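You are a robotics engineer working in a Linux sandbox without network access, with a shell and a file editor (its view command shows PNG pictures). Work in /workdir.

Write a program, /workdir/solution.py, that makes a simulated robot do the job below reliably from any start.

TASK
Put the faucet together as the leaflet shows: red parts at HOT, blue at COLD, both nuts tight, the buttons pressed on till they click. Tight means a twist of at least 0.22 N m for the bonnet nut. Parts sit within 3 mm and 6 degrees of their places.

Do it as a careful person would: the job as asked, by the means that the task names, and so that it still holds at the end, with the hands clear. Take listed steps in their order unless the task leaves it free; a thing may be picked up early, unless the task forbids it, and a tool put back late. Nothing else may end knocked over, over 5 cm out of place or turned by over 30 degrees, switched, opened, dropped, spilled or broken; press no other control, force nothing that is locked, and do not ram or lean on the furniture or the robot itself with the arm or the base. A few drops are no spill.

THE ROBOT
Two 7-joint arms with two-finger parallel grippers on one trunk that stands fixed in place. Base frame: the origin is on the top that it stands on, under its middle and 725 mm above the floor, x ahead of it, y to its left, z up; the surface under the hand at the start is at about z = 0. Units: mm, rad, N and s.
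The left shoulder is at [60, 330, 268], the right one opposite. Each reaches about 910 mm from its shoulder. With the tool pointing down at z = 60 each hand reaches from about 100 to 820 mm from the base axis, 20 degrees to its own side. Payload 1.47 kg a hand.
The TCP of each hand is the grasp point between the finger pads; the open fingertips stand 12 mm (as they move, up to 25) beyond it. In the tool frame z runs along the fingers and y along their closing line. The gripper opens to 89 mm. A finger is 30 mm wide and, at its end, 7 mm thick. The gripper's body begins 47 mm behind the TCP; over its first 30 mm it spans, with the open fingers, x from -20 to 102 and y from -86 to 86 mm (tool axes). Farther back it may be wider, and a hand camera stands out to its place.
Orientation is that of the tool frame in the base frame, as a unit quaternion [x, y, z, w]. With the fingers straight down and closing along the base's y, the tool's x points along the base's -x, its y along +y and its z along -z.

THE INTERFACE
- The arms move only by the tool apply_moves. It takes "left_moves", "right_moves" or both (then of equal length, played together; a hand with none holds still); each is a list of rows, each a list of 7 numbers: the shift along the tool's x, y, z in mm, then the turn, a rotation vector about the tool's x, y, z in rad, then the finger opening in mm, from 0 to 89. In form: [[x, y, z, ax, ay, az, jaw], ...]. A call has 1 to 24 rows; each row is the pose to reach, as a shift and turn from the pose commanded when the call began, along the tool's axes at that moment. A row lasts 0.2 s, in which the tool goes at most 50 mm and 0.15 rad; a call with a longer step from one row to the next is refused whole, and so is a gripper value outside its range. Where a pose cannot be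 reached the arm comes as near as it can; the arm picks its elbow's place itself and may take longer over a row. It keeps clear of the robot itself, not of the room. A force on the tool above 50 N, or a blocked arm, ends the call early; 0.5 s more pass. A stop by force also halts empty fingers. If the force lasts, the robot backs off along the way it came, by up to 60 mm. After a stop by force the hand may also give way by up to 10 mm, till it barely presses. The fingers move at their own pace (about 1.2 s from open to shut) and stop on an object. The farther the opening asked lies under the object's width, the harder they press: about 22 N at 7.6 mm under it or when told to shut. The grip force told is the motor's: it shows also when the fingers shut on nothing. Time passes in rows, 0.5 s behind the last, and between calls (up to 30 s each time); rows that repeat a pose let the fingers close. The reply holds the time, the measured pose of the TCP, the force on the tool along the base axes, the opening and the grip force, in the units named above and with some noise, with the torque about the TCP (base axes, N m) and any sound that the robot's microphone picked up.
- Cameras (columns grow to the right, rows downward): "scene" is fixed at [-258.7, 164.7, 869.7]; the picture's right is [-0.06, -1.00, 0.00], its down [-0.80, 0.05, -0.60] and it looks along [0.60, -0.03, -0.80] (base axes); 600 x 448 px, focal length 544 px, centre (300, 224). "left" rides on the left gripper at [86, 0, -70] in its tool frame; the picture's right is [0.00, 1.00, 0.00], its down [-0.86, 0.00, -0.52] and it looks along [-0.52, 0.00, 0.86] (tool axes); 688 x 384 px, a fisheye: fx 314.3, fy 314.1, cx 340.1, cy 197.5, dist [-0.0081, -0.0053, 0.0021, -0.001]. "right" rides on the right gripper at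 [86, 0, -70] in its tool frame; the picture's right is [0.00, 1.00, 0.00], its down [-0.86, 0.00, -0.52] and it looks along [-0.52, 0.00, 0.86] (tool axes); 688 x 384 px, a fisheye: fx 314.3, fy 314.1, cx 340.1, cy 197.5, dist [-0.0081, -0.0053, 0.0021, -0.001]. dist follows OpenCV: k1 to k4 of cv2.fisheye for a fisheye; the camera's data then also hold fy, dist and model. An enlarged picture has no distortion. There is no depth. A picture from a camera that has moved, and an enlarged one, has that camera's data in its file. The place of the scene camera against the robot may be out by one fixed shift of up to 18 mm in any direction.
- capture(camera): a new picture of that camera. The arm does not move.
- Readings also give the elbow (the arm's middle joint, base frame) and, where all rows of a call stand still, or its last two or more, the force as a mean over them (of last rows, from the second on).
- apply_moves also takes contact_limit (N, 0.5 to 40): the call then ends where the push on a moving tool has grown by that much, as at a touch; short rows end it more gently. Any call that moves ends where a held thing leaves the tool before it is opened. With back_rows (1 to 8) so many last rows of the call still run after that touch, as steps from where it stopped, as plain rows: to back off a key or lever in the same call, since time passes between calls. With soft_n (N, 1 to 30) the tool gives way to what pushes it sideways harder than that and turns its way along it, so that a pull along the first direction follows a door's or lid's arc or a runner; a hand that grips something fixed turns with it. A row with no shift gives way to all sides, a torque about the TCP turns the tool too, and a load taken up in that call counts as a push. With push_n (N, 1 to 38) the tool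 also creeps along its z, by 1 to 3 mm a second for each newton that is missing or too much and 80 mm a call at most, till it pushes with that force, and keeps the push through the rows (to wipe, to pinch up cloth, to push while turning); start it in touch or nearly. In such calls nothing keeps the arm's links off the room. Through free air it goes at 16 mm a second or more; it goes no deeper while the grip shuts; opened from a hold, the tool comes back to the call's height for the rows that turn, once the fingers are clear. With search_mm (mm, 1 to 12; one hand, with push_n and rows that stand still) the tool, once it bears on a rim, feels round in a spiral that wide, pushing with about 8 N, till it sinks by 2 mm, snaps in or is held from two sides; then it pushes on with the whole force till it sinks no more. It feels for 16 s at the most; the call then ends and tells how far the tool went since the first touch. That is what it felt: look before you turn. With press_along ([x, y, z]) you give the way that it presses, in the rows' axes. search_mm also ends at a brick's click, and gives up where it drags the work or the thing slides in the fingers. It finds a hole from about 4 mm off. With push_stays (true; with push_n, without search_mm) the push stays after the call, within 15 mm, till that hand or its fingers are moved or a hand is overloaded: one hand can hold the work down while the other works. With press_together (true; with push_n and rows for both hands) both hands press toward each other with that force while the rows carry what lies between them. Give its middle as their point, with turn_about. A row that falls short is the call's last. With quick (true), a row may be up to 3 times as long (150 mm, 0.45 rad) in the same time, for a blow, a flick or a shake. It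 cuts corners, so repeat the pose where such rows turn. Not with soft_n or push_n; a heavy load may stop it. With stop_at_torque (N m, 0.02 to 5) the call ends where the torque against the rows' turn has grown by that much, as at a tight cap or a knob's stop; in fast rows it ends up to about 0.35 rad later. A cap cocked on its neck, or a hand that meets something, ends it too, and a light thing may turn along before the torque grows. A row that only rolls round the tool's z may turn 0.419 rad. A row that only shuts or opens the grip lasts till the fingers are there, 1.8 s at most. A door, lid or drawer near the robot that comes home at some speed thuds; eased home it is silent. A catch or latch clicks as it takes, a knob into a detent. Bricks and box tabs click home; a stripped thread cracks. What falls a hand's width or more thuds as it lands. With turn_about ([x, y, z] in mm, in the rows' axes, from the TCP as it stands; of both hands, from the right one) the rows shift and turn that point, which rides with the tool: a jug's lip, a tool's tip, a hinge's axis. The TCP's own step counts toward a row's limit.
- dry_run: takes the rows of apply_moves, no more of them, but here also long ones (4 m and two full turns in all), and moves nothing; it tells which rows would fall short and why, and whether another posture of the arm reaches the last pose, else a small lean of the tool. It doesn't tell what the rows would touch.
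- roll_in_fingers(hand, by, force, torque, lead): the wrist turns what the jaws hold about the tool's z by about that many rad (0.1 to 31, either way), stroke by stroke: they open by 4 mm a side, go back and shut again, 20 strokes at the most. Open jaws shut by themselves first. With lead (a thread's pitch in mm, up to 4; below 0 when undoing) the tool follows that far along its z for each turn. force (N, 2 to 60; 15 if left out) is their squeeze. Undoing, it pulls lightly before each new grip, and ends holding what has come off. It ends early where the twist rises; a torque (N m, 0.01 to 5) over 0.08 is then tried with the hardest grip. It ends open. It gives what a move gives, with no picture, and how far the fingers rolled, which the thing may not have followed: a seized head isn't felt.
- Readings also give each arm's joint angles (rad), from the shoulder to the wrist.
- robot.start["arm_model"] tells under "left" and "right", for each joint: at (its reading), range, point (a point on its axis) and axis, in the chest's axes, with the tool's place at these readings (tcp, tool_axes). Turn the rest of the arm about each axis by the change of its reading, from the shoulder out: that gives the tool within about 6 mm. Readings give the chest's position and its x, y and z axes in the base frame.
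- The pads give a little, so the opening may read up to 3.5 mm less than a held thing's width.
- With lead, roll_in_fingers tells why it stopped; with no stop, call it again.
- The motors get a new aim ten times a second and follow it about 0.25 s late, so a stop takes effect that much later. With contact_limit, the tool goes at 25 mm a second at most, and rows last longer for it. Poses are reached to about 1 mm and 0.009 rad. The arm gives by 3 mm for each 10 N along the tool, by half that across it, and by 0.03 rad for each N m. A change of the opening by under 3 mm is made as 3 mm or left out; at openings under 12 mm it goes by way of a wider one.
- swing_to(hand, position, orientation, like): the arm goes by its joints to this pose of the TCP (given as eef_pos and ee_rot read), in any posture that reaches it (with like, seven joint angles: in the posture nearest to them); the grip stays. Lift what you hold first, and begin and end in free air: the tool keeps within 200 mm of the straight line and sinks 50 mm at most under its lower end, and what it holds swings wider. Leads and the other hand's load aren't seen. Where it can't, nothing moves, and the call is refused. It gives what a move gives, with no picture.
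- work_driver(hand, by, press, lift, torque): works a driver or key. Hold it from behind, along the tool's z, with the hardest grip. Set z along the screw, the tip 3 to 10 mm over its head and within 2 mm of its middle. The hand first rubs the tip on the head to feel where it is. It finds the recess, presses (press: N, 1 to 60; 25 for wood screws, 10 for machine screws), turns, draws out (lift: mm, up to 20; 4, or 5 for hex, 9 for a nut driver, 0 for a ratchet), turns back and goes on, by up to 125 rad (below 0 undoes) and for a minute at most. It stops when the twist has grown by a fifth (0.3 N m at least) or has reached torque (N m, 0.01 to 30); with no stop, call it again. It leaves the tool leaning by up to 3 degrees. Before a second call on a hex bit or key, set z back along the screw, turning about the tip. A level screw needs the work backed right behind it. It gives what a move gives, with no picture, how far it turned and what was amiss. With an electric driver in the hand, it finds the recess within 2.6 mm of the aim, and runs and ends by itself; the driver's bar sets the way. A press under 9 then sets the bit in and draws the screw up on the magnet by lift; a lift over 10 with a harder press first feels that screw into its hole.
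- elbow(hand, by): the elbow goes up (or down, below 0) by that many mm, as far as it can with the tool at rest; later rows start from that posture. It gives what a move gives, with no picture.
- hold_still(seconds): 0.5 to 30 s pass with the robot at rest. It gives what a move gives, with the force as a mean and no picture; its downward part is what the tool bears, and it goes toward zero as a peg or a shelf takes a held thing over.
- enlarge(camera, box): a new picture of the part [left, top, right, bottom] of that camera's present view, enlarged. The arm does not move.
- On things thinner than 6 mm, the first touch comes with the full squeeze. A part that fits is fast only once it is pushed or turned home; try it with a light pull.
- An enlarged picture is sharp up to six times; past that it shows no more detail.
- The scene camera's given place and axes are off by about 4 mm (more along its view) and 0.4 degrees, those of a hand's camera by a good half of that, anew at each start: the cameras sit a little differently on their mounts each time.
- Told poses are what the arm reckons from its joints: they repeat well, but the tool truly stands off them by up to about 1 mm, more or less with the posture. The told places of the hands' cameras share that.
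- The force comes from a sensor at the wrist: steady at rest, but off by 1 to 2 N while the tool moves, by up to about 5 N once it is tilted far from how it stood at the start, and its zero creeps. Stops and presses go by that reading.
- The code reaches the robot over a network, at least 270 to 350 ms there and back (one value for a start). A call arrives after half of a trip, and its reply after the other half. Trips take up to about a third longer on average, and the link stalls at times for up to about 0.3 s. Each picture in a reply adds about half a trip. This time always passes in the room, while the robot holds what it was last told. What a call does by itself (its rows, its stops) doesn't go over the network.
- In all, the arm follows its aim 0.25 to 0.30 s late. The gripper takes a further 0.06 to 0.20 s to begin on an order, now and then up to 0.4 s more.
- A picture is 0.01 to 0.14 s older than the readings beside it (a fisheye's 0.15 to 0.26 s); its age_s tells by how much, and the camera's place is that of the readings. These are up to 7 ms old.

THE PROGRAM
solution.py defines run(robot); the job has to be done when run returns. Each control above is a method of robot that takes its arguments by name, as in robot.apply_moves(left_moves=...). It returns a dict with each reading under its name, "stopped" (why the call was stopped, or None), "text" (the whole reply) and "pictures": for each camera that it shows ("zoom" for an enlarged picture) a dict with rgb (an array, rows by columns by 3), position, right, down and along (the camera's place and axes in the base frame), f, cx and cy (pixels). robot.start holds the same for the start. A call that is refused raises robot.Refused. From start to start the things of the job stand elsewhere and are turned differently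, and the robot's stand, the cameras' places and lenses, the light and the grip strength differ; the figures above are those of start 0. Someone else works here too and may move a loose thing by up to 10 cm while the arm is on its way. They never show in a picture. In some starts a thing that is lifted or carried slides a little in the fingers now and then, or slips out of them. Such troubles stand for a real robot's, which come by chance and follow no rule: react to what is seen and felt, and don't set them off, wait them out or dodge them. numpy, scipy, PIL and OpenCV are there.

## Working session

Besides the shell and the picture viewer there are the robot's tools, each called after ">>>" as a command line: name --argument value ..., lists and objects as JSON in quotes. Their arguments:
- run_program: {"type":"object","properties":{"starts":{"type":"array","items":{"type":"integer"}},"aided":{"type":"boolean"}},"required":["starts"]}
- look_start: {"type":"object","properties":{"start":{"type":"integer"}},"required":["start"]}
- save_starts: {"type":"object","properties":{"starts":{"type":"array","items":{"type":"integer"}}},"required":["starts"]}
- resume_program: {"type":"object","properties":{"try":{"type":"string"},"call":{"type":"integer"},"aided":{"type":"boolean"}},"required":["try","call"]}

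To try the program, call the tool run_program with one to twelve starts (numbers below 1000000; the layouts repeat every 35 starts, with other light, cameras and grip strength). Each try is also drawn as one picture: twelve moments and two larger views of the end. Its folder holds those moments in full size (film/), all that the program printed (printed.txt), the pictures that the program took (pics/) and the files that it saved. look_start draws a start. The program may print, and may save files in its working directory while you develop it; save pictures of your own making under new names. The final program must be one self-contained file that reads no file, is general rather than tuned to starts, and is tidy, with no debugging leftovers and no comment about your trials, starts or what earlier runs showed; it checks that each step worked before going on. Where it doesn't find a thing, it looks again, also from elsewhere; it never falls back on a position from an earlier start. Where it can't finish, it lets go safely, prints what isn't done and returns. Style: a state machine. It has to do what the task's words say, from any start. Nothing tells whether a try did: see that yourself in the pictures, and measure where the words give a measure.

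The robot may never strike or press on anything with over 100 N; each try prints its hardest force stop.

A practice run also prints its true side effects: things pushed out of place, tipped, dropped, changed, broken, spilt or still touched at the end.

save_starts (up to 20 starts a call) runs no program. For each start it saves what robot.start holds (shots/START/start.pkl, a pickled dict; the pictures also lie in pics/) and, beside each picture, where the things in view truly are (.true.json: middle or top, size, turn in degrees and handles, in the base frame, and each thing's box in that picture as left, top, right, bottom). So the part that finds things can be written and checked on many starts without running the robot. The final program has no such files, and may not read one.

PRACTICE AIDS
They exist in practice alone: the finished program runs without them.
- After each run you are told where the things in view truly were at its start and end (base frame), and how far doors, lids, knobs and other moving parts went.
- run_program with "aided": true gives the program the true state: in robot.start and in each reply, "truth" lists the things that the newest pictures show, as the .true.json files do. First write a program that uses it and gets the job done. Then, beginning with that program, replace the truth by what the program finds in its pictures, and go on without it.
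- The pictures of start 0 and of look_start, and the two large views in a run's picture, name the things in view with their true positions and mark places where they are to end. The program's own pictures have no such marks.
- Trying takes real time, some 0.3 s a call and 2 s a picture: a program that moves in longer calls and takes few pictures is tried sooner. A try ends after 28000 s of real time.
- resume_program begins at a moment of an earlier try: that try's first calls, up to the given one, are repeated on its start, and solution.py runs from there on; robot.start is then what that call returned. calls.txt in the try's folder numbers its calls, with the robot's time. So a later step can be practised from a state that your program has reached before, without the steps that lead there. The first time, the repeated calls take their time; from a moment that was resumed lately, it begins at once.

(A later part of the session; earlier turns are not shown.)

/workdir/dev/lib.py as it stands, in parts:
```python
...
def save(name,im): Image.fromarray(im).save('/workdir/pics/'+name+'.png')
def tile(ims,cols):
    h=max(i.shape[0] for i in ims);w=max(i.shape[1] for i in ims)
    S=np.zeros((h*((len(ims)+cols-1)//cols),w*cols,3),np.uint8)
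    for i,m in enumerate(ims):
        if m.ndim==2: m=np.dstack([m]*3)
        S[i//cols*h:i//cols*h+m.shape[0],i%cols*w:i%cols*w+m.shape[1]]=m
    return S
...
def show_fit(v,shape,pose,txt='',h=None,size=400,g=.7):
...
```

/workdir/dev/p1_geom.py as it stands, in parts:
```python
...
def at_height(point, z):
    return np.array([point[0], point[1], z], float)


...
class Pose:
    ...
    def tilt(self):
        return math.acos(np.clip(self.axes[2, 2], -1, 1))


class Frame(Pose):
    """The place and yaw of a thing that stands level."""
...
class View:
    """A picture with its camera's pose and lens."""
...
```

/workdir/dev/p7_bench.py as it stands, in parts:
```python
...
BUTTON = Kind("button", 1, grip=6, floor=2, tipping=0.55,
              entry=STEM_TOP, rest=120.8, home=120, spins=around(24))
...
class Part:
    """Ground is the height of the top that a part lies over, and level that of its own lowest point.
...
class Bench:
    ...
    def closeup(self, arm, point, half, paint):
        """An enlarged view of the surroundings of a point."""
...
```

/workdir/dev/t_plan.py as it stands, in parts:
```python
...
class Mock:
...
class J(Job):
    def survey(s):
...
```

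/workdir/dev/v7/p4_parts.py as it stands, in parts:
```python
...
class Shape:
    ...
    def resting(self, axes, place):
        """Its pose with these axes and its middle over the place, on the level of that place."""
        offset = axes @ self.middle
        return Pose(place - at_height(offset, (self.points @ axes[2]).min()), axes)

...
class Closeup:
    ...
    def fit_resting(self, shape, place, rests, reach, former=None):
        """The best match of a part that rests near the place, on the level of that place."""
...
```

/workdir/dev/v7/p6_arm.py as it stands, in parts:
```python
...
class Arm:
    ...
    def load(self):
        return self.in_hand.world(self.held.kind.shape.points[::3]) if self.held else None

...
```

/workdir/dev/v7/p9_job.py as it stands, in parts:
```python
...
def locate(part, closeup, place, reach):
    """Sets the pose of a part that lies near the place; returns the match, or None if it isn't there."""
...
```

```bash
cd /workdir/dev; cat p3_survey.py | sed -n 1,153p; python3 -c "
from PIL import Image
a=[Image.open('/workdir/runs/021_start28/pics/'+n).convert('RGB') for n in ('000_left.png','004_left.png','231_right.png','005_right.png')]
im=Image.new('RGB',(1376,768))
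for i,p in enumerate(a): im.paste(p,(i%2*688,i//2*384))
im.save('/workdir/pics/z.png')"
```

```text
# --------------------------------------------------------------------------
# Finding things in wide pictures
# --------------------------------------------------------------------------

CELL = 4.0
GRID_X, GRID_Y = np.arange(-160.0, 1000.0, CELL), np.arange(-760.0, 760.0, CELL)


class Colours:
    """Masks of the job's colours in a view, judged against the grey of the table top."""

    def __init__(self, view, grey=None):
        self.view = view
        rgb = cv2.GaussianBlur(view.rgb.astype(np.float32), (0, 0), 0.6)
        self.grey = table_grey(rgb[::4, ::4], 150) if grey is None else grey
        tone = self.grey.mean()
        cast = (self.grey - tone) * np.minimum(1, rgb.mean(-1, keepdims=True) / tone)
        self.level = np.maximum(rgb - cast, 0) / tone
        self.hue, self.chroma, self.value = cv2.split(cv2.cvtColor(self.level, cv2.COLOR_RGB2HSV))
        hue, chroma, value = self.hue, self.chroma, self.value
        self.red = ((hue < 14) | (hue > 335)) & (chroma > 0.42) & (value > 0.4)
        self.blue = (hue > 200) & (hue < 250) & (chroma > 0.42) & (value > 0.4)
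        self.brass = (hue > 20) & (hue < 70) & (value > 0.45) & (
            (chroma > 0.55) | ((chroma > 0.25) & (hue > 45) & (value > 2)))
        self.white = (chroma < 0.25) & (value > 1.55)
        self.wood = (hue > 20) & (hue < 60) & (chroma > 0.2) & (value > 1.3)
        self.light = value > 1.55
        self.table = (chroma < 0.3) & (value < 1.55)
        self.seen = cv2.erode(cv2.dilate((value > 0.42).astype(np.uint8), np.ones((9, 9))), np.ones((17, 17))) > 0


def table_grey(rgb, ceiling):
    pixels = rgb.reshape(-1, 3).astype(np.float32)
    top, low = pixels.max(1), pixels.min(1)
    plain = pixels[(low > 24) & (top < ceiling) & (top - low < 0.3 * top)]
    return np.median(plain, 0).astype(np.float32) if len(plain) > 50 else np.full(3, 85, np.float32)


def plan_view(looks, mask, z, blend=np.nanmean):
    """A map of the level z: in how many of the views a mask holds there; nan where none sees."""
    points = np.dstack([*np.meshgrid(GRID_X, GRID_Y, indexing="ij"), np.full((len(GRID_X), len(GRID_Y)), z)])
    layers = []
    for look in looks:
        pixels = look.view.project(points)
        layer = sample(mask(look).astype(np.float32), pixels)
        layer[~(look.view.shows(pixels) & (sample(look.seen.astype(np.uint8), pixels) > 0))] = np.nan
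        layers.append(layer)
    layers = np.array(layers)
    unseen = np.isnan(layers).all(0)
    layers[:, unseen] = 0
    return np.where(unseen, np.nan, blend(layers, axis=0))


def best_placing(terms, yaws, extent, allowed=None):
    """The score, place and yaw at which a pattern suits the maps best.

    Each term is (map, zone, weight); zone(x, y) tells which points of the thing's
    own frame belong to it."""
    steps = np.arange(-int(extent / CELL), int(extent / CELL) + 1) * CELL
    dx, dy = np.meshgrid(steps, steps, indexing="ij")
    maps = [np.nan_to_num(chart, nan=0.4).astype(np.float32) for chart, _, _ in terms]
    best = (-np.inf, None, None)
    for yaw in yaws:
        x, y = dx * math.cos(yaw) + dy * math.sin(yaw), dy * math.cos(yaw) - dx * math.sin(yaw)
        score = 0.0
        for chart, (_, zone, weight) in zip(maps, terms):
            kernel = zone(x, y).astype(np.float32)
            score = score + weight * cv2.filter2D(chart, -1, kernel / kernel.sum(), borderType=cv2.BORDER_CONSTANT)
        if allowed is not None:
            score = np.where(allowed, score, -np.inf)
        i, j = np.unravel_index(np.argmax(score), score.shape)
        if score[i, j] > best[0]:
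            best = (float(score[i, j]), np.array([GRID_X[i], GRID_Y[j], 0.0]), yaw)
    return best


def find_placing(terms, yaws, extent, allowed=None):
    step = yaws[1] - yaws[0]
    _, _, yaw = best_placing(terms, yaws, extent, allowed)
    score, place, yaw = best_placing(terms, yaw + step * np.linspace(-0.75, 0.75, 7), extent, allowed)
    return score, Frame(place, yaw)


def within(x, y, half, middle=(0.0, 0.0), grow=0.0):
    return (np.abs(x - middle[0]) < half[0] + grow) & (np.abs(y - middle[1]) < half[1] + grow)


def near(point, radius):
    return np.hypot(GRID_X[:, None] - point[0], GRID_Y[None, :] - point[1]) < radius


def find_faucet(looks):
    """The faucet's frame and the side (1 or -1, along its y) that is labelled HOT."""
    light = plan_view(looks, lambda c: c.light, BOARD_TOP)
    labels = {colour: plan_view(looks, mask, BOARD_TOP) for colour, mask in (
        ("red", lambda c: c.light & (c.level[..., 0] > 1.2 * c.level[..., 1]) & ((c.hue < 20) | (c.hue > 320))),
        ("blue", lambda c: c.level[..., 2] > 1.08 * c.level[..., 0]))}
    seats = plan_view(looks, lambda c: c.brass, SEAT_TOP)

    def board(x, y, grow):
        return within(x, y, BOARD_HALF, BOARD_MIDDLE, grow)

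    score, frame = find_placing([
        (light, lambda x, y: board(x, y, 0) & ~board(x, y, -16), 1.0),
        (light, lambda x, y: board(x, y, 16) & ~board(x, y, 0), -1.0),
        (light, lambda x, y: board(x, y, 0), 0.5),
        (seats, lambda x, y: np.abs(np.hypot(x, np.abs(y) - SEAT_OFFSET) - 13) < 4, 0.5),
    ], around(45), 175)
    if score < 1.0:
        return None
    evidence = 0.0
    for side in (1, -1):
        x, y = frame.local_grid()
        zone = within(x, y, LABEL_HALF, (LABEL_AHEAD, side * SEAT_OFFSET))
        evidence += side * np.nansum((labels["red"] - labels["blue"])[zone])
    return frame, 1 if evidence > 0 else -1


def find_block(looks, allowed):
    light = plan_view(looks, lambda c: c.light, BLOCK_TOP)
    wood = plan_view(looks, lambda c: c.wood, BLOCK_TOP, np.nanmax)

    def block(x, y, grow):
        return within(x, y, BLOCK_HALF, grow=grow)

    score, frame = find_placing([
        (wood, lambda x, y: block(x, y, 0), 0.3),
        (light, lambda x, y: block(x, y, 0), 0.5),
        (light, lambda x, y: block(x, y, 0) & ~block(x, y, -12), 0.5),
        (light, lambda x, y: block(x, y, 14) & ~block(x, y, 0), -1.0),
        (light, lambda x, y: np.hypot(np.abs(x) - BLOCK_HOLE[0], y - BLOCK_HOLE[1]) < 9, -0.3),
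    ], around(45), 110, allowed)
    return frame if score > 0.6 else None


def find_leaflet(looks, faucet):
    """The frame of the leaflet's stand; its x points the way that the page faces."""
    light = plan_view(looks, lambda c: ~c.table, 0.0, np.nanmin)
    depth, half = LEAFLET_HALF

    def front(x, y, grow):
        return within(x, y, (depth / 2, half), (depth / 2, 0), grow)

    x, y = faucet.local_grid()
    score, frame = find_placing([
        (light, lambda x, y: front(x, y, 0) & (x > depth - 20), 1.0),
        (light, lambda x, y: front(x, y, 16) & (x > depth) & (np.abs(y) < half), -1.0),
        (light, lambda x, y: front(x, y, 0) & (np.abs(y) > half - 24), 0.5),
        (light, lambda x, y: front(x, y, 24) & (np.abs(y) > half), -0.5),
    ], faucet.yaw + np.radians(np.arange(-48, 49, 6)), 270, (x < -100) & (np.hypot(x, y) < 520))
    return frame if score > 0.6 else None
```

View /workdir/pics/z.png

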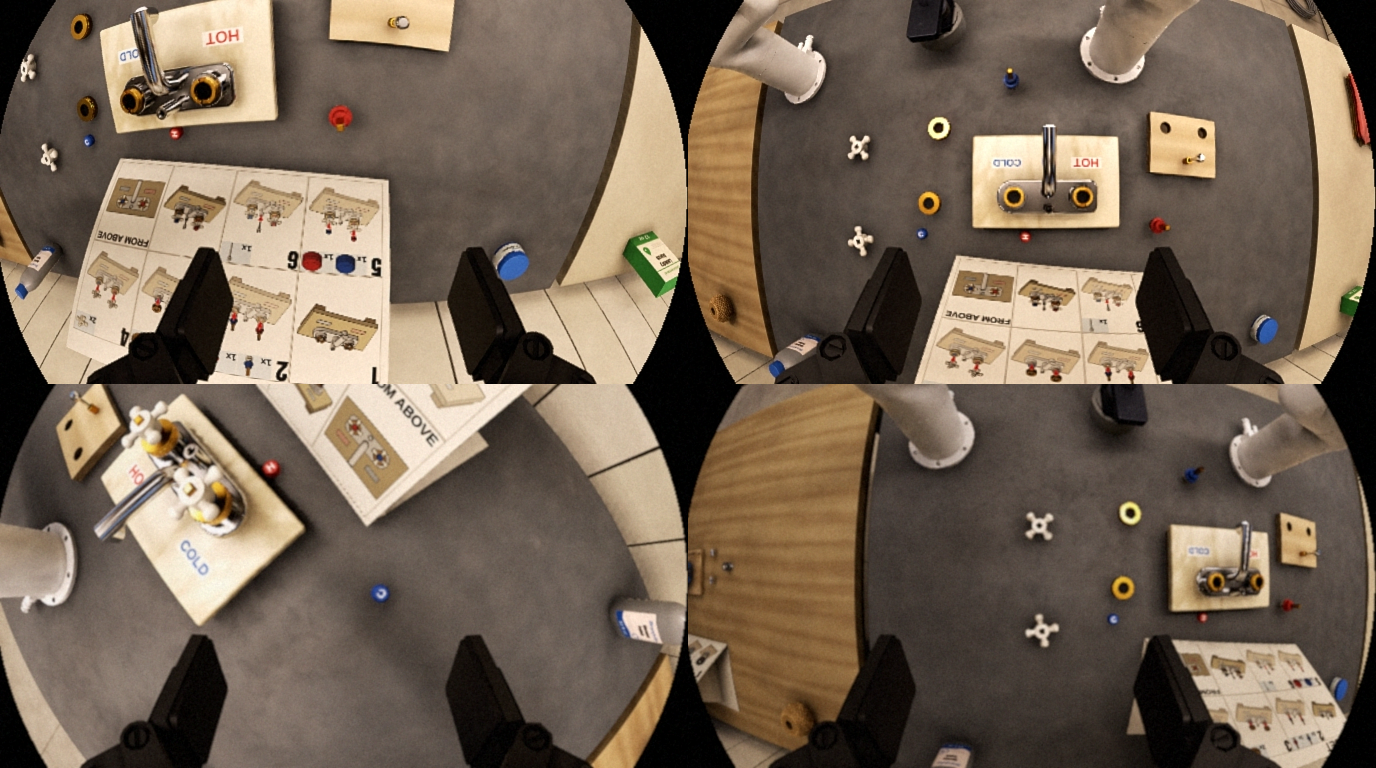

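```bash
cd /workdir/runs/021_start28; python3 -c "
from PIL import Image, ImageDraw
names=['009','043','047','053','056','060']
W=500;H=500
im=Image.new('RGB',(W*3,H*2))
for i,n in enumerate(names):
    p=Image.open(f'pics/{n}_zoom.png').convert('RGB'); p=p.resize((W,H))
    ImageDraw.Draw(p).text((3,3),n,fill=(0,255,0))
    im.paste(p,(i%3*W,i//3*H))
im.save('/workdir/pics/z.png')
"; cat /workdir/dev/p4_parts.py
```

```text
# --------------------------------------------------------------------------
# The parts' shapes. A part's frame has its origin in the middle of its foot and z along its axis.
# --------------------------------------------------------------------------

def lathe(*profile, sides=28):
    """Points of a convex body of revolution, from (radius, z) pairs."""
    return np.vstack([circle(radius, z, around(sides)) for radius, z in profile])


def cuboid(low, high):
    return np.array([[x, y, z] for x in (low[0], high[0]) for y in (low[1], high[1])
                     for z in (low[2], high[2])], float)


def square(half, z):
    return circle(half * math.sqrt(2), z, around(4) + QUARTER / 2)


def handle_arms():
    level = turn([0.0, QUARTER, 0.0])
    pieces = (lathe((4.8, 9), (4.8, 17), sides=12), lathe((4.8, 17), (6.9, 21), (6.9, 25.2), (3.4, 28), sides=12))
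    return [("white", (piece @ level.T + 15.0 * UP) @ spin(yaw).T) for yaw in around(4) for piece in pieces]


class Shape:
    """Convex pieces as (colour, points), and flat faces as (colour, points, 1 or -1 for the side that shows).

    Rests are the ways in which it can lie, as (tilt, turn about its own axis); period is the
    turn after which it looks the same, 0 if it is round."""

    def __init__(self, pieces, faces=(), rests=(), period=0.0):
        self.pieces, self.faces, self.period = pieces, faces, period
        self.rests = [(0.0, 0.0)] + [tuple(np.radians(rest)) for rest in rests]
        self.points = np.vstack([points for _, points in pieces])
        self.height = self.points[:, 2].max()
        self.radius = np.hypot(self.points[:, 0], self.points[:, 1]).max()
        self.middle = self.height / 2 * UP
        self.size = np.linalg.norm(self.points - self.middle, axis=1).max()
        self.colours = {colour for colour, _ in pieces}

    def resting(self, axes, place):
        """Its pose with these axes and its middle over the place, on the level of that place."""
        offset = axes @ self.middle
        return Pose(place - at_height(offset, (self.points @ axes[2]).min()), axes)

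    def settled(self, pose):
        """The pose that it falls into when it is let go on the table."""
        fall = min((pose.tilt() - tilt for tilt, _ in self.rests), key=abs)
        axes = turn(fall * unit(np.cross(pose.axes[:, 2], UP) + 1e-9)) @ pose.axes
        return self.resting(axes, at_height(pose.world(self.middle), 0))


ROD_NECK = 62.0
KNOB = ("metal", lathe((2.1, ROD_NECK), (6.8, 66.5), (6.9, 76.5), (4.6, 80)))
SHAPES = {
    "cartridge": Shape(
        [("white", lathe((9.0, 0), (10.0, 1.5), (10.0, 20.5))),
         ("white", lathe((10.0, 20.5), (10.0, 24))),
         ("paint", cuboid((-2.5, 10, 20.5), (2.5, 13.7, 24))),
         ("paint", cuboid((-2.5, -13.7, 20.5), (2.5, -10, 24))),
         ("paint", lathe((13.9, 24), (13.9, 26.5))),
         ("paint", lathe((9.6, 26.5), (9.6, 38.5), (8.6, 39.5))),
         ("brass", np.vstack([square(4, 39.5), square(4, 66.5), square(3, 69)]))],
        [("brass", square(3, 69), 1)],
        [(102, 0), (102, 90), (81, 0), (81, 90)], math.pi),
    "nut": Shape(
        [("brass", lathe((19.3, 0), (19.2, 11.5), (19.0, 14.3)))],
        [("brass", lathe((18.7, 14.4)), 1), ("hole", lathe((10.5, 14.4)), 1),
         ("brass", lathe((16.0, 0)), -1), ("hole", lathe((10.5, 12.3)), -1)],
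        [(180, 0), (90, 0)]),
    "handle": Shape(
        [("white", lathe((12.0, 0), (11.9, 23.5), (11.3, 24)))] + handle_arms(),
        [("hole", square(4.3, 24), 1), ("hole", square(4.3, 0), -1)],
        [(180, 0), (48, 45), (101, 45), (90, 0)], QUARTER),
    "button": Shape(
        [("paint", lathe((9.4, 0), (9.3, 9.8), (7.3, 12.3)))],
        [("letter", lathe((5.5, 12.3)), 1)],
        [(180, 0), (90, 0)]),
    "rod": Shape([("metal", lathe((2.1, 0), (2.1, ROD_NECK), sides=12)), KNOB], rests=[(86, 0)]),
    "rod in sleeve": Shape(
        [("brass", lathe((6.0, 19), (6.0, 35))), ("metal", lathe((2.1, 35), (2.1, ROD_NECK))), KNOB]),
}


# --------------------------------------------------------------------------
# Fitting a shape to an enlarged picture: coarsely by colours and edges, then finely by edges
# --------------------------------------------------------------------------

def fill_hull(canvas, pixels, value):
    hull = cv2.convexHull(np.round(np.clip(pixels, -2000, 4000) * 16).astype(np.int32))
    cv2.fillConvexPoly(canvas, hull, value, cv2.LINE_8, 4)


def render(shape, pose, view):
    """The pieces and faces that show, from far to near, and a picture of their numbers (from 1)."""
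    eye = pose.local(view.position)

    def depth(piece):
        middle = piece[1].mean(0)
        return round(abs(middle[2] - eye[2]), 1), np.linalg.norm(middle - eye)

    layers = sorted(shape.pieces, key=depth, reverse=True)
    layers += [(colour, points) for colour, points, side in shape.faces
               if side * unit(eye - points[0])[2] > (0.6 if side < 0 < points[0, 2] else 0)]
    canvas = np.zeros(view.rgb.shape[:2], np.uint8)
    for number, (_, points) in enumerate(layers, 1):
        fill_hull(canvas, view.project(pose.world(points)), number)
    return layers, canvas


def colours_of(layers, numbers):
    return np.array([""] + [colour for colour, _ in layers])[numbers]


def outline(shape, pose, view):
    """Points on the part's visible edges, with the edges' outward normals in the picture."""
    layers, canvas = render(shape, pose, view)
    spacing = max(3.0, 0.7 * view.scale(pose.origin))
    found, normals = [np.zeros((0, 3))], [np.zeros((0, 2))]
    for number, (colour, points) in enumerate(layers, 1):
        world = pose.world(points)
        pixels = view.project(world)
        corners = cv2.convexHull(pixels.astype(np.float32), returnPoints=False).ravel()
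        ring = np.append(corners, corners[0])
        length = np.append(0, np.cumsum(np.linalg.norm(np.diff(pixels[ring], axis=0), axis=1)))
        marks = np.arange(spacing / 2, min(length[-1], 4000), spacing)
        if colour == "letter" or not len(marks):
            continue
        side = np.searchsorted(length, marks) - 1
        share = ((marks - length[side]) / (length[side + 1] - length[side]))[:, None]
        spots = world[ring[side]] * (1 - share) + world[ring[side + 1]] * share
        outward = unit((pixels[ring[side + 1]] - pixels[ring[side]])[:, ::-1] * [1, -1])
        at = view.project(spots)
        inner, outer = (canvas[tuple(np.clip(np.round(at + step * outward), 0, view.size - 1).astype(int).T[::-1])]
                        for step in (-2, 2))
        shows = view.shows(at, 8) & (inner == number) & (outer < number)
        if number <= len(shape.pieces):
            shows &= colours_of(layers, outer) != colour
        found.append(spots[shows])
        normals.append(outward[shows])
    return np.vstack(found), np.vstack(normals)


def ramp(values, middle, width):
    return np.clip((values - middle) / width, -1, 1)


def evidence(view, paint, fingers, wood, known):
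    """For each colour of the shapes, how much each pixel speaks for it (1) or against it (-1)."""
    colours = Colours(view, table_grey(view.rgb[~fingers & ~wood & ~known], 215))
    red, green, blue = cv2.split(colours.level)
    value = colours.value
    warmth = (red - blue) / (red + 0.15)
    dazzle = ramp(view.rgb[..., 1].astype(np.float32), 238, 12)
    glare = np.minimum(np.maximum(dazzle, ramp(value, 1.6, 0.3)), ramp(green - blue, 0.08 * value, 0.1))
    white = np.minimum(np.maximum(ramp(value, 1.3, 0.3), -0.6), -ramp(colours.chroma, 0.33, 0.1))
    brass = np.maximum(np.minimum(ramp(warmth, 0.42, 0.12), ramp(green - blue, 0.2 * (red - blue), 0.05)), glare)
    tint = (red - 1.3 * np.maximum(green, blue)) / (red + 0.15) if paint == "red" else (
        (blue - 0.5 * (red + green)) / (blue + 0.15) - 0.1)
    streaks = ramp(np.sqrt(grain(np.maximum(value, 0.8))[1][..., 0]), 0.06, 0.05).clip(-0.5)
    metal = np.where(wood, 0.7 * streaks, np.maximum(ramp(value, 1.2, 0.15), streaks))
    white = np.where(wood, np.minimum(white, 0.25), white)
    brass = np.where(wood, np.minimum(brass, np.maximum(ramp(colours.chroma, 0.55, 0.1), -0.3)), brass)
    brass = np.maximum(brass, -np.clip(np.minimum((value - 0.3) / 0.4, -dazzle), 0, 1))
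    maps = {"white": white, "brass": brass, "metal": metal,
            "paint": ramp(tint, 0.15, 0.1), "hole": -0.5 * np.maximum(white, brass), "letter": np.full_like(value, 0.3)}
    return {name: np.where(fingers & (value < 0.5), 0, chart).astype(np.float32) for name, chart in maps.items()}


def grain(image):
    """The edges of a picture with several channels: two channels for their direction, and their strength."""
    x, y = (np.atleast_3d(cv2.Sobel(image, cv2.CV_32F, *order, scale=0.125)) for order in ((1, 0), (0, 1)))
    return np.dstack([(x * x - y * y).sum(2), (2 * x * y).sum(2)]), (x * x + y * y).sum(2)[..., None]


def freedom(shift=(0, 0, 0), rotation=(0, 0, 0)):
    return np.concatenate([shift, rotation])


class Match:
    """A shape's pose in a picture, with how well its edges, its colours and its surroundings agree."""

    def __init__(self, shape, pose, support=0.0, filled=-1.0, alone=-1.0, shown=0.0):
        self.shape, self.pose, self.support, self.filled, self.alone = shape, pose, support, filled, alone
        self.score = support * (0.7 + 0.3 * shown) + 0.35 * filled + 0.25 * alone

    def credible(self):
        """Whether the thing is there; a plain button is easily taken for a piece of something else."""
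        bar = 1.25 if self.shape is SHAPES["button"] else 0.95
        return self.support > 0.5 and self.support + 0.3 * (min(self.filled, 0.6) + self.alone) > bar

    def __str__(self):  #dev
        return "[%s tilt %.0f yaw %.1f sup %.2f fill %.2f alone %.2f]" % (self.pose.world(self.shape.middle).round(1), math.degrees(self.pose.tilt()), math.degrees(bearing(self.pose.axes[:, 0])), self.support, self.filled, self.alone)  #dev


class Closeup:
    """An enlarged view in which to fit shapes.

    fingers, wood and known are masks of the fingers, of the board and block, and of things that are
    not sought; screens is the room whose solids may stand between the camera and a part."""

    def __init__(self, view, paint, fingers, wood, known, screens):
        self.view, self.small, self.fingers, self.screens = view, view.reduced(4), fingers, screens
        self.logs = np.log(cv2.GaussianBlur(view.rgb.astype(np.float32), (0, 0), 1.2) + 14)
        size = tuple(self.small.size.tolist())
        fingers, wood, known = (cv2.resize(mask.astype(np.uint8), size) > 0 for mask in (fingers, wood, known))
        direction, strength = grain(np.log(self.small.rgb.astype(np.float32) + 14))
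        self.maps = evidence(self.small, paint, fingers, wood, known)
        self.maps["edges"] = cv2.GaussianBlur(direction / (strength + 0.004), (0, 0), 0.6)
        for chart in self.maps.values():
            chart[known] = np.minimum(chart[known], 0) * (chart.ndim == 2)

    def slide(self, shape, pose, normal, reach):
        """The best score and pose when the part slides by up to reach in the plane with that normal."""
        view, middle = self.small, pose.world(shape.middle)
        layers, canvas = render(shape, pose, view)
        left, top, width, height = cv2.boundingRect(cv2.dilate(canvas, np.ones((5, 5))))
        if width == 0:
            return -np.inf, pose
        names = colours_of(layers, canvas[top:top + height, left:left + width])
        scale = view.scale(middle)
        patterns = {colour: (names == colour).astype(np.float32) / scale ** 2 for colour, _ in layers}
        planes = np.dstack([names == colour for colour in {"", *shape.colours}]).astype(np.float32)
        direction, strength = grain(cv2.GaussianBlur(planes, (0, 0), 0.7))
        patterns["edges"] = 4 * direction / np.sqrt(2 * strength + 1e-6) / scale
        pad, score = max(1, int(reach * scale)), 0.0
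        for name, pattern in patterns.items():
            area = cv2.copyMakeBorder(self.maps[name], *[pad] * 4, cv2.BORDER_CONSTANT)
            area = area[top:top + height + 2 * pad, left:left + width + 2 * pad]
            score = score + cv2.matchTemplate(area, pattern.astype(np.float32), cv2.TM_CCORR)
        row, column = np.unravel_index(np.argmax(score), score.shape)
        ray = view.rays(view.project(middle) + [column - pad, row - pad])
        found = view.position + ray * ((middle - view.position) @ normal) / (ray @ normal)
        return score[row, column], pose.moved(found - middle)

    def in_sight(self, points):
        """Which points neither the fingers nor the furniture hide."""
        sight = points[:, None] + unit(self.view.position - points)[:, None] * np.geomspace(5, 120, 12)[:, None]
        screened = self.screens.distances(sight.reshape(-1, 3)).reshape(len(points), 12).min(1) < -2
        return ~screened & (sample(self.fingers, self.view.project(points)) == 0)

    def refine(self, shape, pose, freedoms, visible=None):
        """The match at which the part's edges lie on the picture's.

        Each freedom is (shift, turn about the part's middle) of the size that is to be expected."""
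        view, freedoms = self.view, np.array(freedoms, float)
        total, support = np.zeros(len(freedoms)), 0.0
        for reach in (2.0, 1.0, 0.8):
            points, normals = outline(shape, pose, view)
            shown = (visible or self.in_sight)(points)
            if shown.sum() < 20:
                return Match(shape, pose)
            points, normals, middle = points[shown], normals[shown], pose.world(shape.middle)
            scale, pixels = view.scale(middle), view.project(points)
            steps = np.arange(-reach - 0.2, reach + 0.21, 0.1)
            profile = sample(self.logs, pixels[:, None] + normals[:, None] * steps[:, None] * scale)
            slope = np.linalg.norm(profile[:, 4:] - profile[:, :-4], axis=2)
            peaks = np.where(slope >= ndimage.maximum_filter1d(slope, 5, axis=1), slope, 0)
            peaks[:, [0, -1]] = 0
            strength = np.clip(peaks - 0.06, 0, 0.5)
            nudged = [points + 0.01 * (free[:3] + np.cross(free[3:], points - middle)) for free in freedoms]
            motion = np.sum((view.project(nudged) - pixels) * normals, 2).T / (0.01 * scale)
            change = np.zeros(len(freedoms))
            for blur in np.geomspace(0.6 * reach, 0.25, 14):
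                pull = strength * np.exp(-0.5 * ((steps[2:-2] - (motion @ change)[:, None]) / blur) ** 2)
                weight = pull.sum(1)
                target = pull @ steps[2:-2] / (weight + 1e-9)
                trust = weight / (weight + 0.08)
                change = np.linalg.solve(motion.T @ (motion * trust[:, None]) + np.eye(len(freedoms)),
                                         motion.T @ (trust * target) - total)
            total += change
            step = change @ freedoms
            pose = pose.turned(step[3:], middle).moved(step[:3])
            support = np.sum(weight > 0.03) / max(len(points), 0.6 * len(shown))
        if shape is SHAPES["rod"] and visible is None:
            knob = weight[pose.local(points)[:, 2] > ROD_NECK] > 0.03
            support = 0.6 * support + 0.4 * knob.sum() / max(len(knob), 20)
        return Match(shape, pose, support, *self.colouring(shape, pose), shown.mean())

    def colouring(self, shape, pose):
        """How well the colours fill the part's outline, and whether they end there (both at most 1)."""
        layers, canvas = render(shape, pose, self.small)
        names = colours_of(layers, canvas)
        inside = np.concatenate([self.maps[colour][names == colour] for colour in shape.colours])
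        gap = cv2.distanceTransform((canvas == 0).astype(np.uint8), cv2.DIST_L2, 3) / self.small.scale(pose.origin)
        outside = np.max([self.maps[colour] for colour in shape.colours], 0)[(gap > 1.5) & (gap < 5)]
        if not len(inside) or not len(outside):
            return -1.0, -1.0
        return inside.sum() / (np.abs(inside).sum() + 0.1 * len(inside)), 1 - 2 * np.mean(outside > 0.3)

    def fit_resting(self, shape, place, rests, reach, former=None):
        """The best match of a part that rests near the place, on the level of that place."""
        starts = [] if former is None else [former, self.slide(shape, former, UP, reach)[1]]
        for tilt, roll in rests:
            lying = math.sin(tilt) > 0.01
            span = 2 * math.pi if lying else shape.period
            axes = turn([0.0, tilt, 0.0]) @ spin(roll)
            trials = [self.slide(shape, shape.resting(spin(yaw) @ axes, place), UP, reach)
                      for yaw in np.arange(0, span + 1e-6, math.radians(12))[:-1 if span else 1]]
            for _, pose in sorted(trials, key=lambda trial: -trial[0])[:3 if "metal" in shape.colours else 1]:
                nearby = [self.slide(shape, pose.turned(change * UP, pose.world(shape.middle)), UP, 4)
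                          for change in (np.radians([-8, -4, 0, 4, 8]) if span else [0.0])]
                starts.append(max(nearby, key=lambda trial: trial[0])[1])
        matches = []
        for pose in starts:
            free, axis = [freedom((2, 0, 0)), freedom((0, 2, 0))], pose.axes[:, 2]
            if shape.period or math.sin(pose.tilt()) > 0.01:
                free.append(freedom(rotation=0.2 * UP))
            if shape.period == math.pi and math.sin(pose.tilt()) > 0.5:
                free += [freedom(rotation=0.06 * np.cross(UP, axis)), freedom(rotation=0.2 * axis)]
            matches.append(self.refine(shape, pose, free))
        return max(matches, key=lambda match: match.score)

    def fit_leaning(self, shape, place, reach, former=None):
        """The best match of a part that lies any way round near the place, on or over its level."""
        rolls = np.arange(3) * QUARTER / 3 if shape.period == QUARTER else [0.0]
        trials = []
        for tilt, roll in itertools.product(np.radians(np.arange(10, 180, 20)), rolls):
            for yaw in around(round(22 * math.sin(tilt))):
                start = shape.resting(spin(yaw) @ turn([0.0, tilt, 0.0]) @ spin(roll), place + 2 * UP)
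                trials.append(self.slide(shape, start, UP, reach))
        starts = [pose for _, pose in sorted(trials, key=lambda trial: -trial[0])[:8]]
        starts += [] if former is None else [self.slide(shape, former, UP, reach)[1]]
        depth = unit(place - self.view.position)
        free = [*(freedom(2 * axis) for axis in np.eye(3)), freedom(10 * depth)]
        matches = []
        for pose in starts:
            for _ in range(2):
                turns = [freedom(rotation=0.2 * axis) for axis in pose.axes.T[:3 if shape.period else 2]]
                matches.append(self.refine(shape, pose, free + turns))
                pose = matches[-1].pose
        return max(matches, key=lambda match: match.score)

    def fit_gripped(self, shape, tool, width, pose, freedoms=None):
        """The match of a part between the pads; unless told otherwise it may only be off across them."""
        across, closing, _ = tool.axes.T
        freedoms = [*(freedoms or [freedom(1.5 * across)]), freedom(0.6 * closing),
                    freedom(rotation=0.05 * (shape.period == QUARTER) * pose.axes[:, 2])]

        def visible(points):
            between = np.abs(tool.local(points)[:, 1]) < width / 2 - 0.5
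            return between | (sample(self.fingers, self.view.project(points)) == 0)

        return self.refine(shape, pose, freedoms, visible)

    def fit_carried(self, shape, tool, width, former, pivot, stiffness):
        """The pose of a part that may have sagged, or slid any way, from its former pose between the pads.

        The less likely a slide, the better it has to fit; stiffness is that doubt for each rad of tilt."""
        across, closing, along = tool.axes.T
        steady = self.fit_gripped(shape, tool, width, former)
        drift = steady.pose.distance_to(former)
        note("steady", steady.support, (steady.pose.origin - former.origin) @ tool.axes)  #dev
        if steady.support > 0.75 and drift < 1.5:
            return steady.pose
        options = [(steady, 0.05 * max(0.0, drift - 1.5))]
        options += [(self.fit_gripped(shape, tool, width, former.moved(-depth * UP), [freedom(2 * UP)]), 0.03)
                    for depth in (2, 5, 8)]
        tilting = freedom(np.cross(0.1 * closing, former.world(shape.middle) - pivot), 0.1 * closing)
        starts = [former.turned(tilt * closing, pivot).moved(-depth * UP)
                  for tilt in np.radians(np.arange(-48, 49, 4)) for depth in np.arange(-3, 17, 1.5)]
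        trials = [(self.slide(shape, start, along, 1)[0], start) for start in starts]
        for _, start in [(0, former), *sorted(trials, key=lambda trial: -trial[0])[:5]]:
            options.append((self.fit_gripped(shape, tool, width, start, [freedom(3 * UP), tilting]), 0.05))
        trials = [self.slide(shape, start, along, 12) for start in starts[::3]]
        for _, start in sorted(trials, key=lambda trial: -trial[0])[:4]:
            free = [freedom(3 * across), freedom(3 * along), tilting]
            options.append((self.fit_gripped(shape, tool, width, start, free), 0.15))
        options = [(match.support + 0.1 * match.filled - doubt - stiffness * match.pose.angle_to(former), match)
                   for match, doubt in options if match.support > 0.55]
        for score, match in options: note("   option", score, match, (match.pose.world(former.local(pivot)) - pivot) @ tool.axes)  #dev
        return max(options, key=lambda option: option[0])[1].pose if options else former

    def by_lugs(self, shape, pose):
        """A cartridge's pose, or that pose a quarter turn on if the colour of the lugs speaks for it."""
        other = pose.turned(QUARTER * pose.axes[:, 2], pose.origin)
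        painted = [colours_of(*render(shape, option, self.small)) == "paint" for option in (pose, other)]
        lead = np.sum(self.maps["paint"] * (painted[1].astype(float) - painted[0]))
        note("lugs", lead / self.small.scale(pose.origin) ** 2)  #dev
        return other if lead > self.small.scale(pose.origin) ** 2 else pose


def letter_h(right, up):
    return (np.abs(right) < 3.85) & (np.abs(up) < 4.4) & ((np.abs(right) > 1.95) | (np.abs(up) < 0.8))


def letter_c(right, up):
    ring = (np.hypot(right / 4.2, up / 4.5) < 1) & (np.hypot(right / 2.35, up / 3.0) > 1)
    return ring & (np.abs(up - 0.15) > 0.4 * right + 0.45 * np.sign(right))


def read_letter(view, top, paint):
    """The yaw from which the letter on a button's top reads upright, or None if it shows no letter."""
    def disc(radius, step):
        x, y = np.meshgrid(*[np.arange(-radius, radius + step / 2, step)] * 2)
        return np.dstack([x, y, 0 * x])[np.hypot(x, y) <= radius]

    def standard(rows):
        return unit(rows - rows.mean(1, keepdims=True) + 1e-9)

    spots, yaws, letter = disc(6.0, 0.2), around(360), letter_h if paint == "red" else letter_c
    rgb = sample(view.rgb.astype(np.float32), view.project(top + disc(2.0, 0.2)[:, None] + spots))
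    patterns = np.array([letter(spots @ heading(yaw + QUARTER), -spots @ heading(yaw)) for yaw in yaws], float)
    fits = (standard(rgb.min(-1) / (rgb.max(-1) + 8)) @ standard(patterns).T).max(0)
    note("letter", paint, fits.max(), np.degrees(yaws[np.argmax(fits)]))  #dev
    return yaws[np.argmax(fits)] if fits.max() > 0.6 else None


def find_bore(view, guess, yaw):
    """The middle of a seat's dark opening near the guess, or None; thin bright lines inside it don't count."""
    rgb = cv2.GaussianBlur(view.rgb.astype(np.float32), (0, 0), 1.0)
    glow = np.sqrt(np.maximum(rgb[..., 0] - 0.5 * rgb[..., 2], 0) + 6)
    brush = cv2.getStructuringElement(cv2.MORPH_ELLIPSE, (2 * int(0.65 * view.scale(guess)) + 1,) * 2)
    glow = cv2.morphologyEx(glow, cv2.MORPH_OPEN, brush)
    angles = around(90)
    spokes = circle(1.0, 0.0, yaw + angles[np.abs(np.sin(angles)) > 0.4])
    steps = np.arange(-11, 11.1, 0.5)
    middles = guess + np.dstack([*np.meshgrid(steps, steps), np.zeros((len(steps), len(steps)))]).reshape(-1, 3)
    inner, outer = (sample(glow, view.project(middles[:, None] + r * spokes)) for r in (SEAT_BORE - 1, SEAT_BORE + 1))
    middle = middles[np.argmax(np.minimum(outer - inner, 4).mean(1))]
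    radii = SEAT_BORE + np.arange(-1.5, 1.51, 0.1)
    for _ in range(2):
        slope = np.gradient(sample(glow, view.project(middle + spokes[:, None] * radii[:, None])), axis=1)
        peak = np.maximum(slope - 0.6 * slope.max(1, keepdims=True), 0) + 1e-9
        edge = peak @ radii / peak.sum(1)
        fit = least_squares(lambda ring, edge=edge: spokes[:, :2] @ ring[:2] + ring[2] - edge, [0, 0, SEAT_BORE],
                            loss="cauchy", f_scale=0.1)
        middle = middle + [fit.x[0], fit.x[1], 0]
    note("bore", fit.x[2], np.mean(np.abs(fit.fun) < 0.3))  #dev
    return middle if np.mean(np.abs(fit.fun) < 0.3) > 0.55 and abs(fit.x[2] - SEAT_BORE) < 0.8 else None
```

View /workdir/pics/z.png

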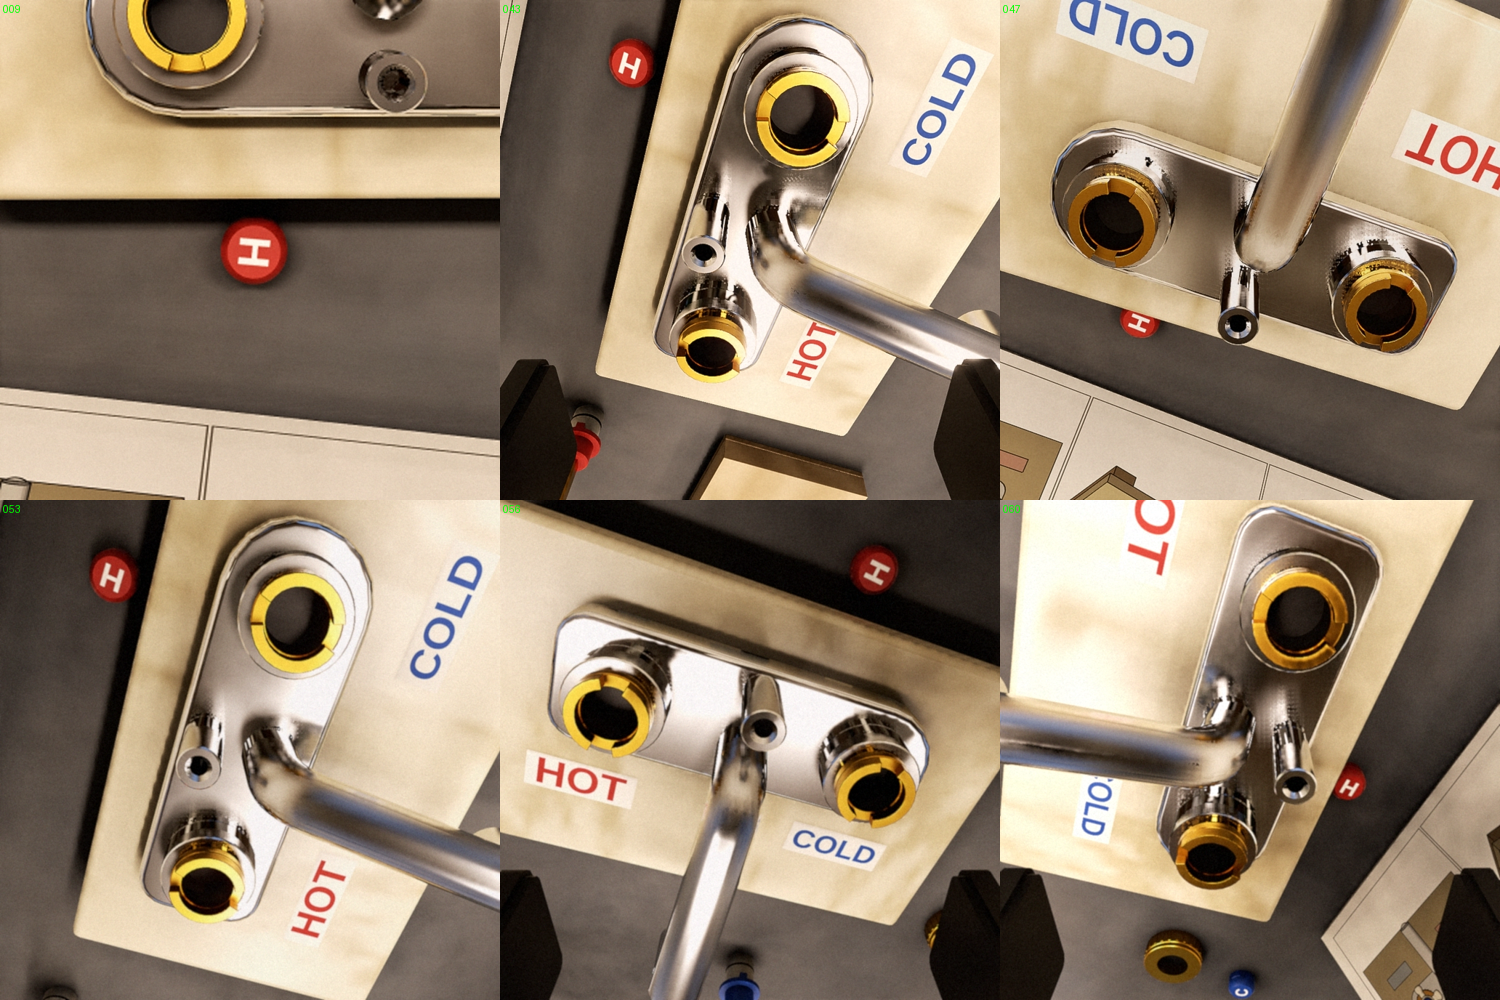

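```bash
cd /workdir/runs/021_start28; python3 -c "
from PIL import Image, ImageDraw
names=['064','069','078']
W=500;H=500
im=Image.new('RGB',(W*3,H))
for i,n in enumerate(names):
    p=Image.open(f'pics/{n}_zoom.png').convert('RGB'); p=p.resize((W,H))
    ImageDraw.Draw(p).text((3,3),n,fill=(0,255,0))
    im.paste(p,(i%3*W,i//3*H))
im.save('/workdir/pics/z.png')
"; cat pics/069_zoom.json | head -c 900
```

```text
{"position": [338.4, 156.1, 177.2], "right": [-0.1774, 0.9841, -0.0016], "down": [0.9061, 0.1639, 0.39], "along": [0.3841, 0.0677, -0.9208], "f": 1835.5, "cx": 344.3, "cy": 475.4, "age_s": 0.176}
```

View /workdir/pics/z.png

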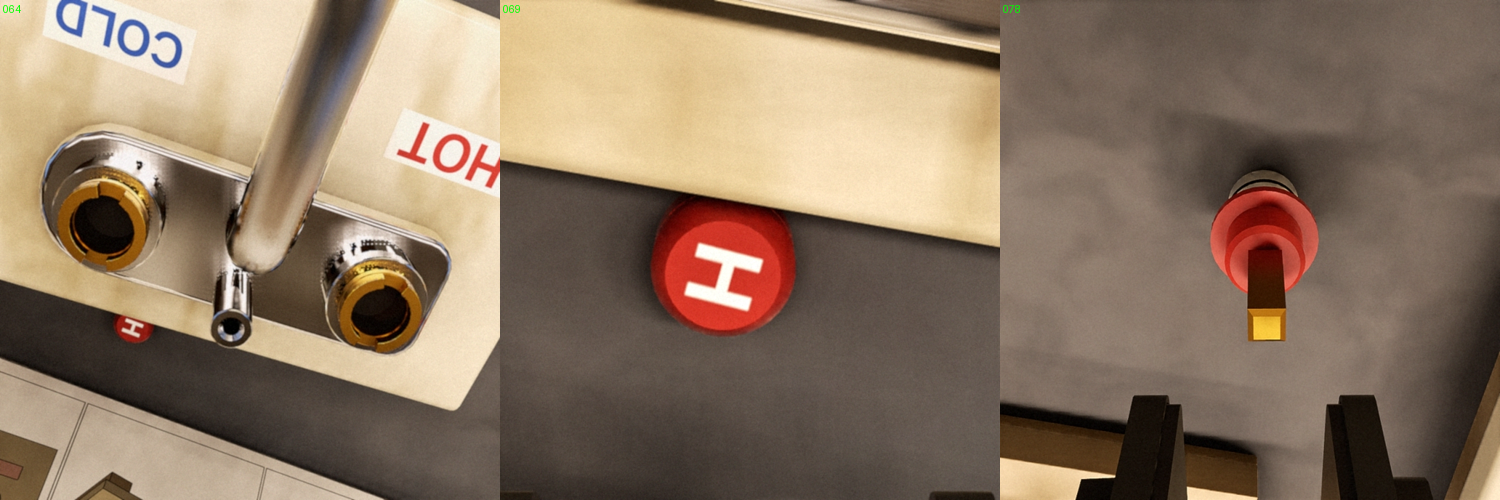

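```bash
cd /workdir/dev; cat > t_28b.py <<'E'
from t_plan import *
k=28
r=Mock(k); j=J(r); j.k=k; j.out=[]; r.job=j; j.survey()
b=j.bench; b.faucet=Frame([330,200,0],math.pi)
def note(*a): print('   ',*[str(x) for x in a])
import t_plan
g=locate.__globals__; g['note']=note
class A:
    held=None
    def __init__(s,f): s.p=load(f)
    def enlarge(s,*a): return s.p
    def view(s,p): return View(p)
    def fingers_in(s,v): return np.zeros(v.rgb.shape[:2],np.uint8)
ims=[]
for n in ('009','069','233','239'):
    a=A(f'/workdir/runs/021_start28/pics/{n}_zoom.png')
    place=np.array([398,165,6.])
    c=b.closeup(a,place,30,'red')
    p=Part(BUTTON,'red',BUTTON.shape.resting(np.eye(3),at_height(place,0)))
    print(n)
    for rest in BUTTON.shape.rests: print('  rest',np.degrees(rest),c.fit_resting(BUTTON.shape,at_height(place,0),[rest],18), c.fit_resting(BUTTON.shape,at_height(place,0),[rest],18).score)
    m=locate(p,c,place,18); print(m,p.pose.tilt(),p.lettered)
    ims.append(show_fit(c.view,BUTTON.shape,m.pose,n))
save('z',tile(ims,4))
E
OMP_NUM_THREADS=1 timeout 300 python3 t_28b.py
```

```text
009
  rest [0. 0.] [[396.9 166.9   6.1] tilt 0 yaw 0.0 sup 0.98 fill 0.90 alone 1.00] 1.5431656322695992
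  rest [180.   0.] [[396.5 166.9   6.1] tilt 180 yaw 180.0 sup 0.94 fill 0.65 alone 1.00] 1.420976336831334
  rest [90.  0.] [[396.8 166.9   9.4] tilt 90 yaw -15.6 sup 0.79 fill 0.57 alone 0.83] 1.1969466074819473
    locate red button [[397.  166.9   6.2] tilt 0 yaw 0.0 sup 0.99 fill 0.90 alone 1.00]
    letter red 0.910599616382456 85.0
[[397.  166.9   6.2] tilt 0 yaw 0.0 sup 0.99 fill 0.90 alone 1.00] 0.0 True
069
  rest [0. 0.] [[398.4 162.9   6.2] tilt 0 yaw 0.0 sup 0.90 fill 0.71 alone 1.00] 1.3719532227659261
  rest [180.   0.] [[397.2 162.8   6.2] tilt 180 yaw 180.0 sup 0.80 fill 0.52 alone 1.00] 1.229720052540972
  rest [90.  0.] [[397.8 162.9   9.4] tilt 90 yaw -8.0 sup 0.94 fill 0.60 alone 1.00] 1.4034954866116074
    locate red button [[397.8 162.9   9.4] tilt 90 yaw -8.0 sup 0.94 fill 0.60 alone 1.00]
[[397.8 162.9   9.4] tilt 90 yaw -8.0 sup 0.94 fill 0.60 alone 1.00] 1.5707963267948966 False
233
  rest [0. 0.] [[394.8 166.4   6.1] tilt 0 yaw 0.0 sup 0.88 fill 0.88 alone 1.00] 1.4354902518038846
  rest [180.   0.] [[394.6 165.2   6.1] tilt 180 yaw 180.0 sup 0.92 fill 0.63 alone 1.00] 1.3877259975985476
  rest [90.  0.] [[394.6 165.4   9.4] tilt 90 yaw 76.2 sup 0.95 fill 0.61 alone 0.96] 1.399474948952768
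    locate red button [[394.8 166.4   6.1] tilt 0 yaw 0.0 sup 0.88 fill 0.88 alone 1.00]
    letter red 0.9127719654140184 84.0
[[394.8 166.4   6.1] tilt 0 yaw 0.0 sup 0.88 fill 0.88 alone 1.00] 0.0 True
239
  rest [0. 0.] [[394.8 166.5   6.1] tilt 0 yaw 0.0 sup 0.92 fill 0.88 alone 1.00] 1.4763894287907346
  rest [180.   0.] [[394.6 165.3   6.1] tilt 180 yaw 180.0 sup 0.95 fill 0.65 alone 1.00] 1.4251782078492012
  rest [90.  0.] [[395.1 165.2   9.4] tilt 90 yaw 36.8 sup 0.83 fill 0.64 alone 0.93] 1.2838771746080024
    locate red button [[394.8 166.5   6.1] tilt 0 yaw 0.0 sup 0.92 fill 0.88 alone 1.00]
    letter red 0.9111778526757461 84.0
[[394.8 166.5   6.1] tilt 0 yaw 0.0 sup 0.92 fill 0.88 alone 1.00] 0.0 True
```

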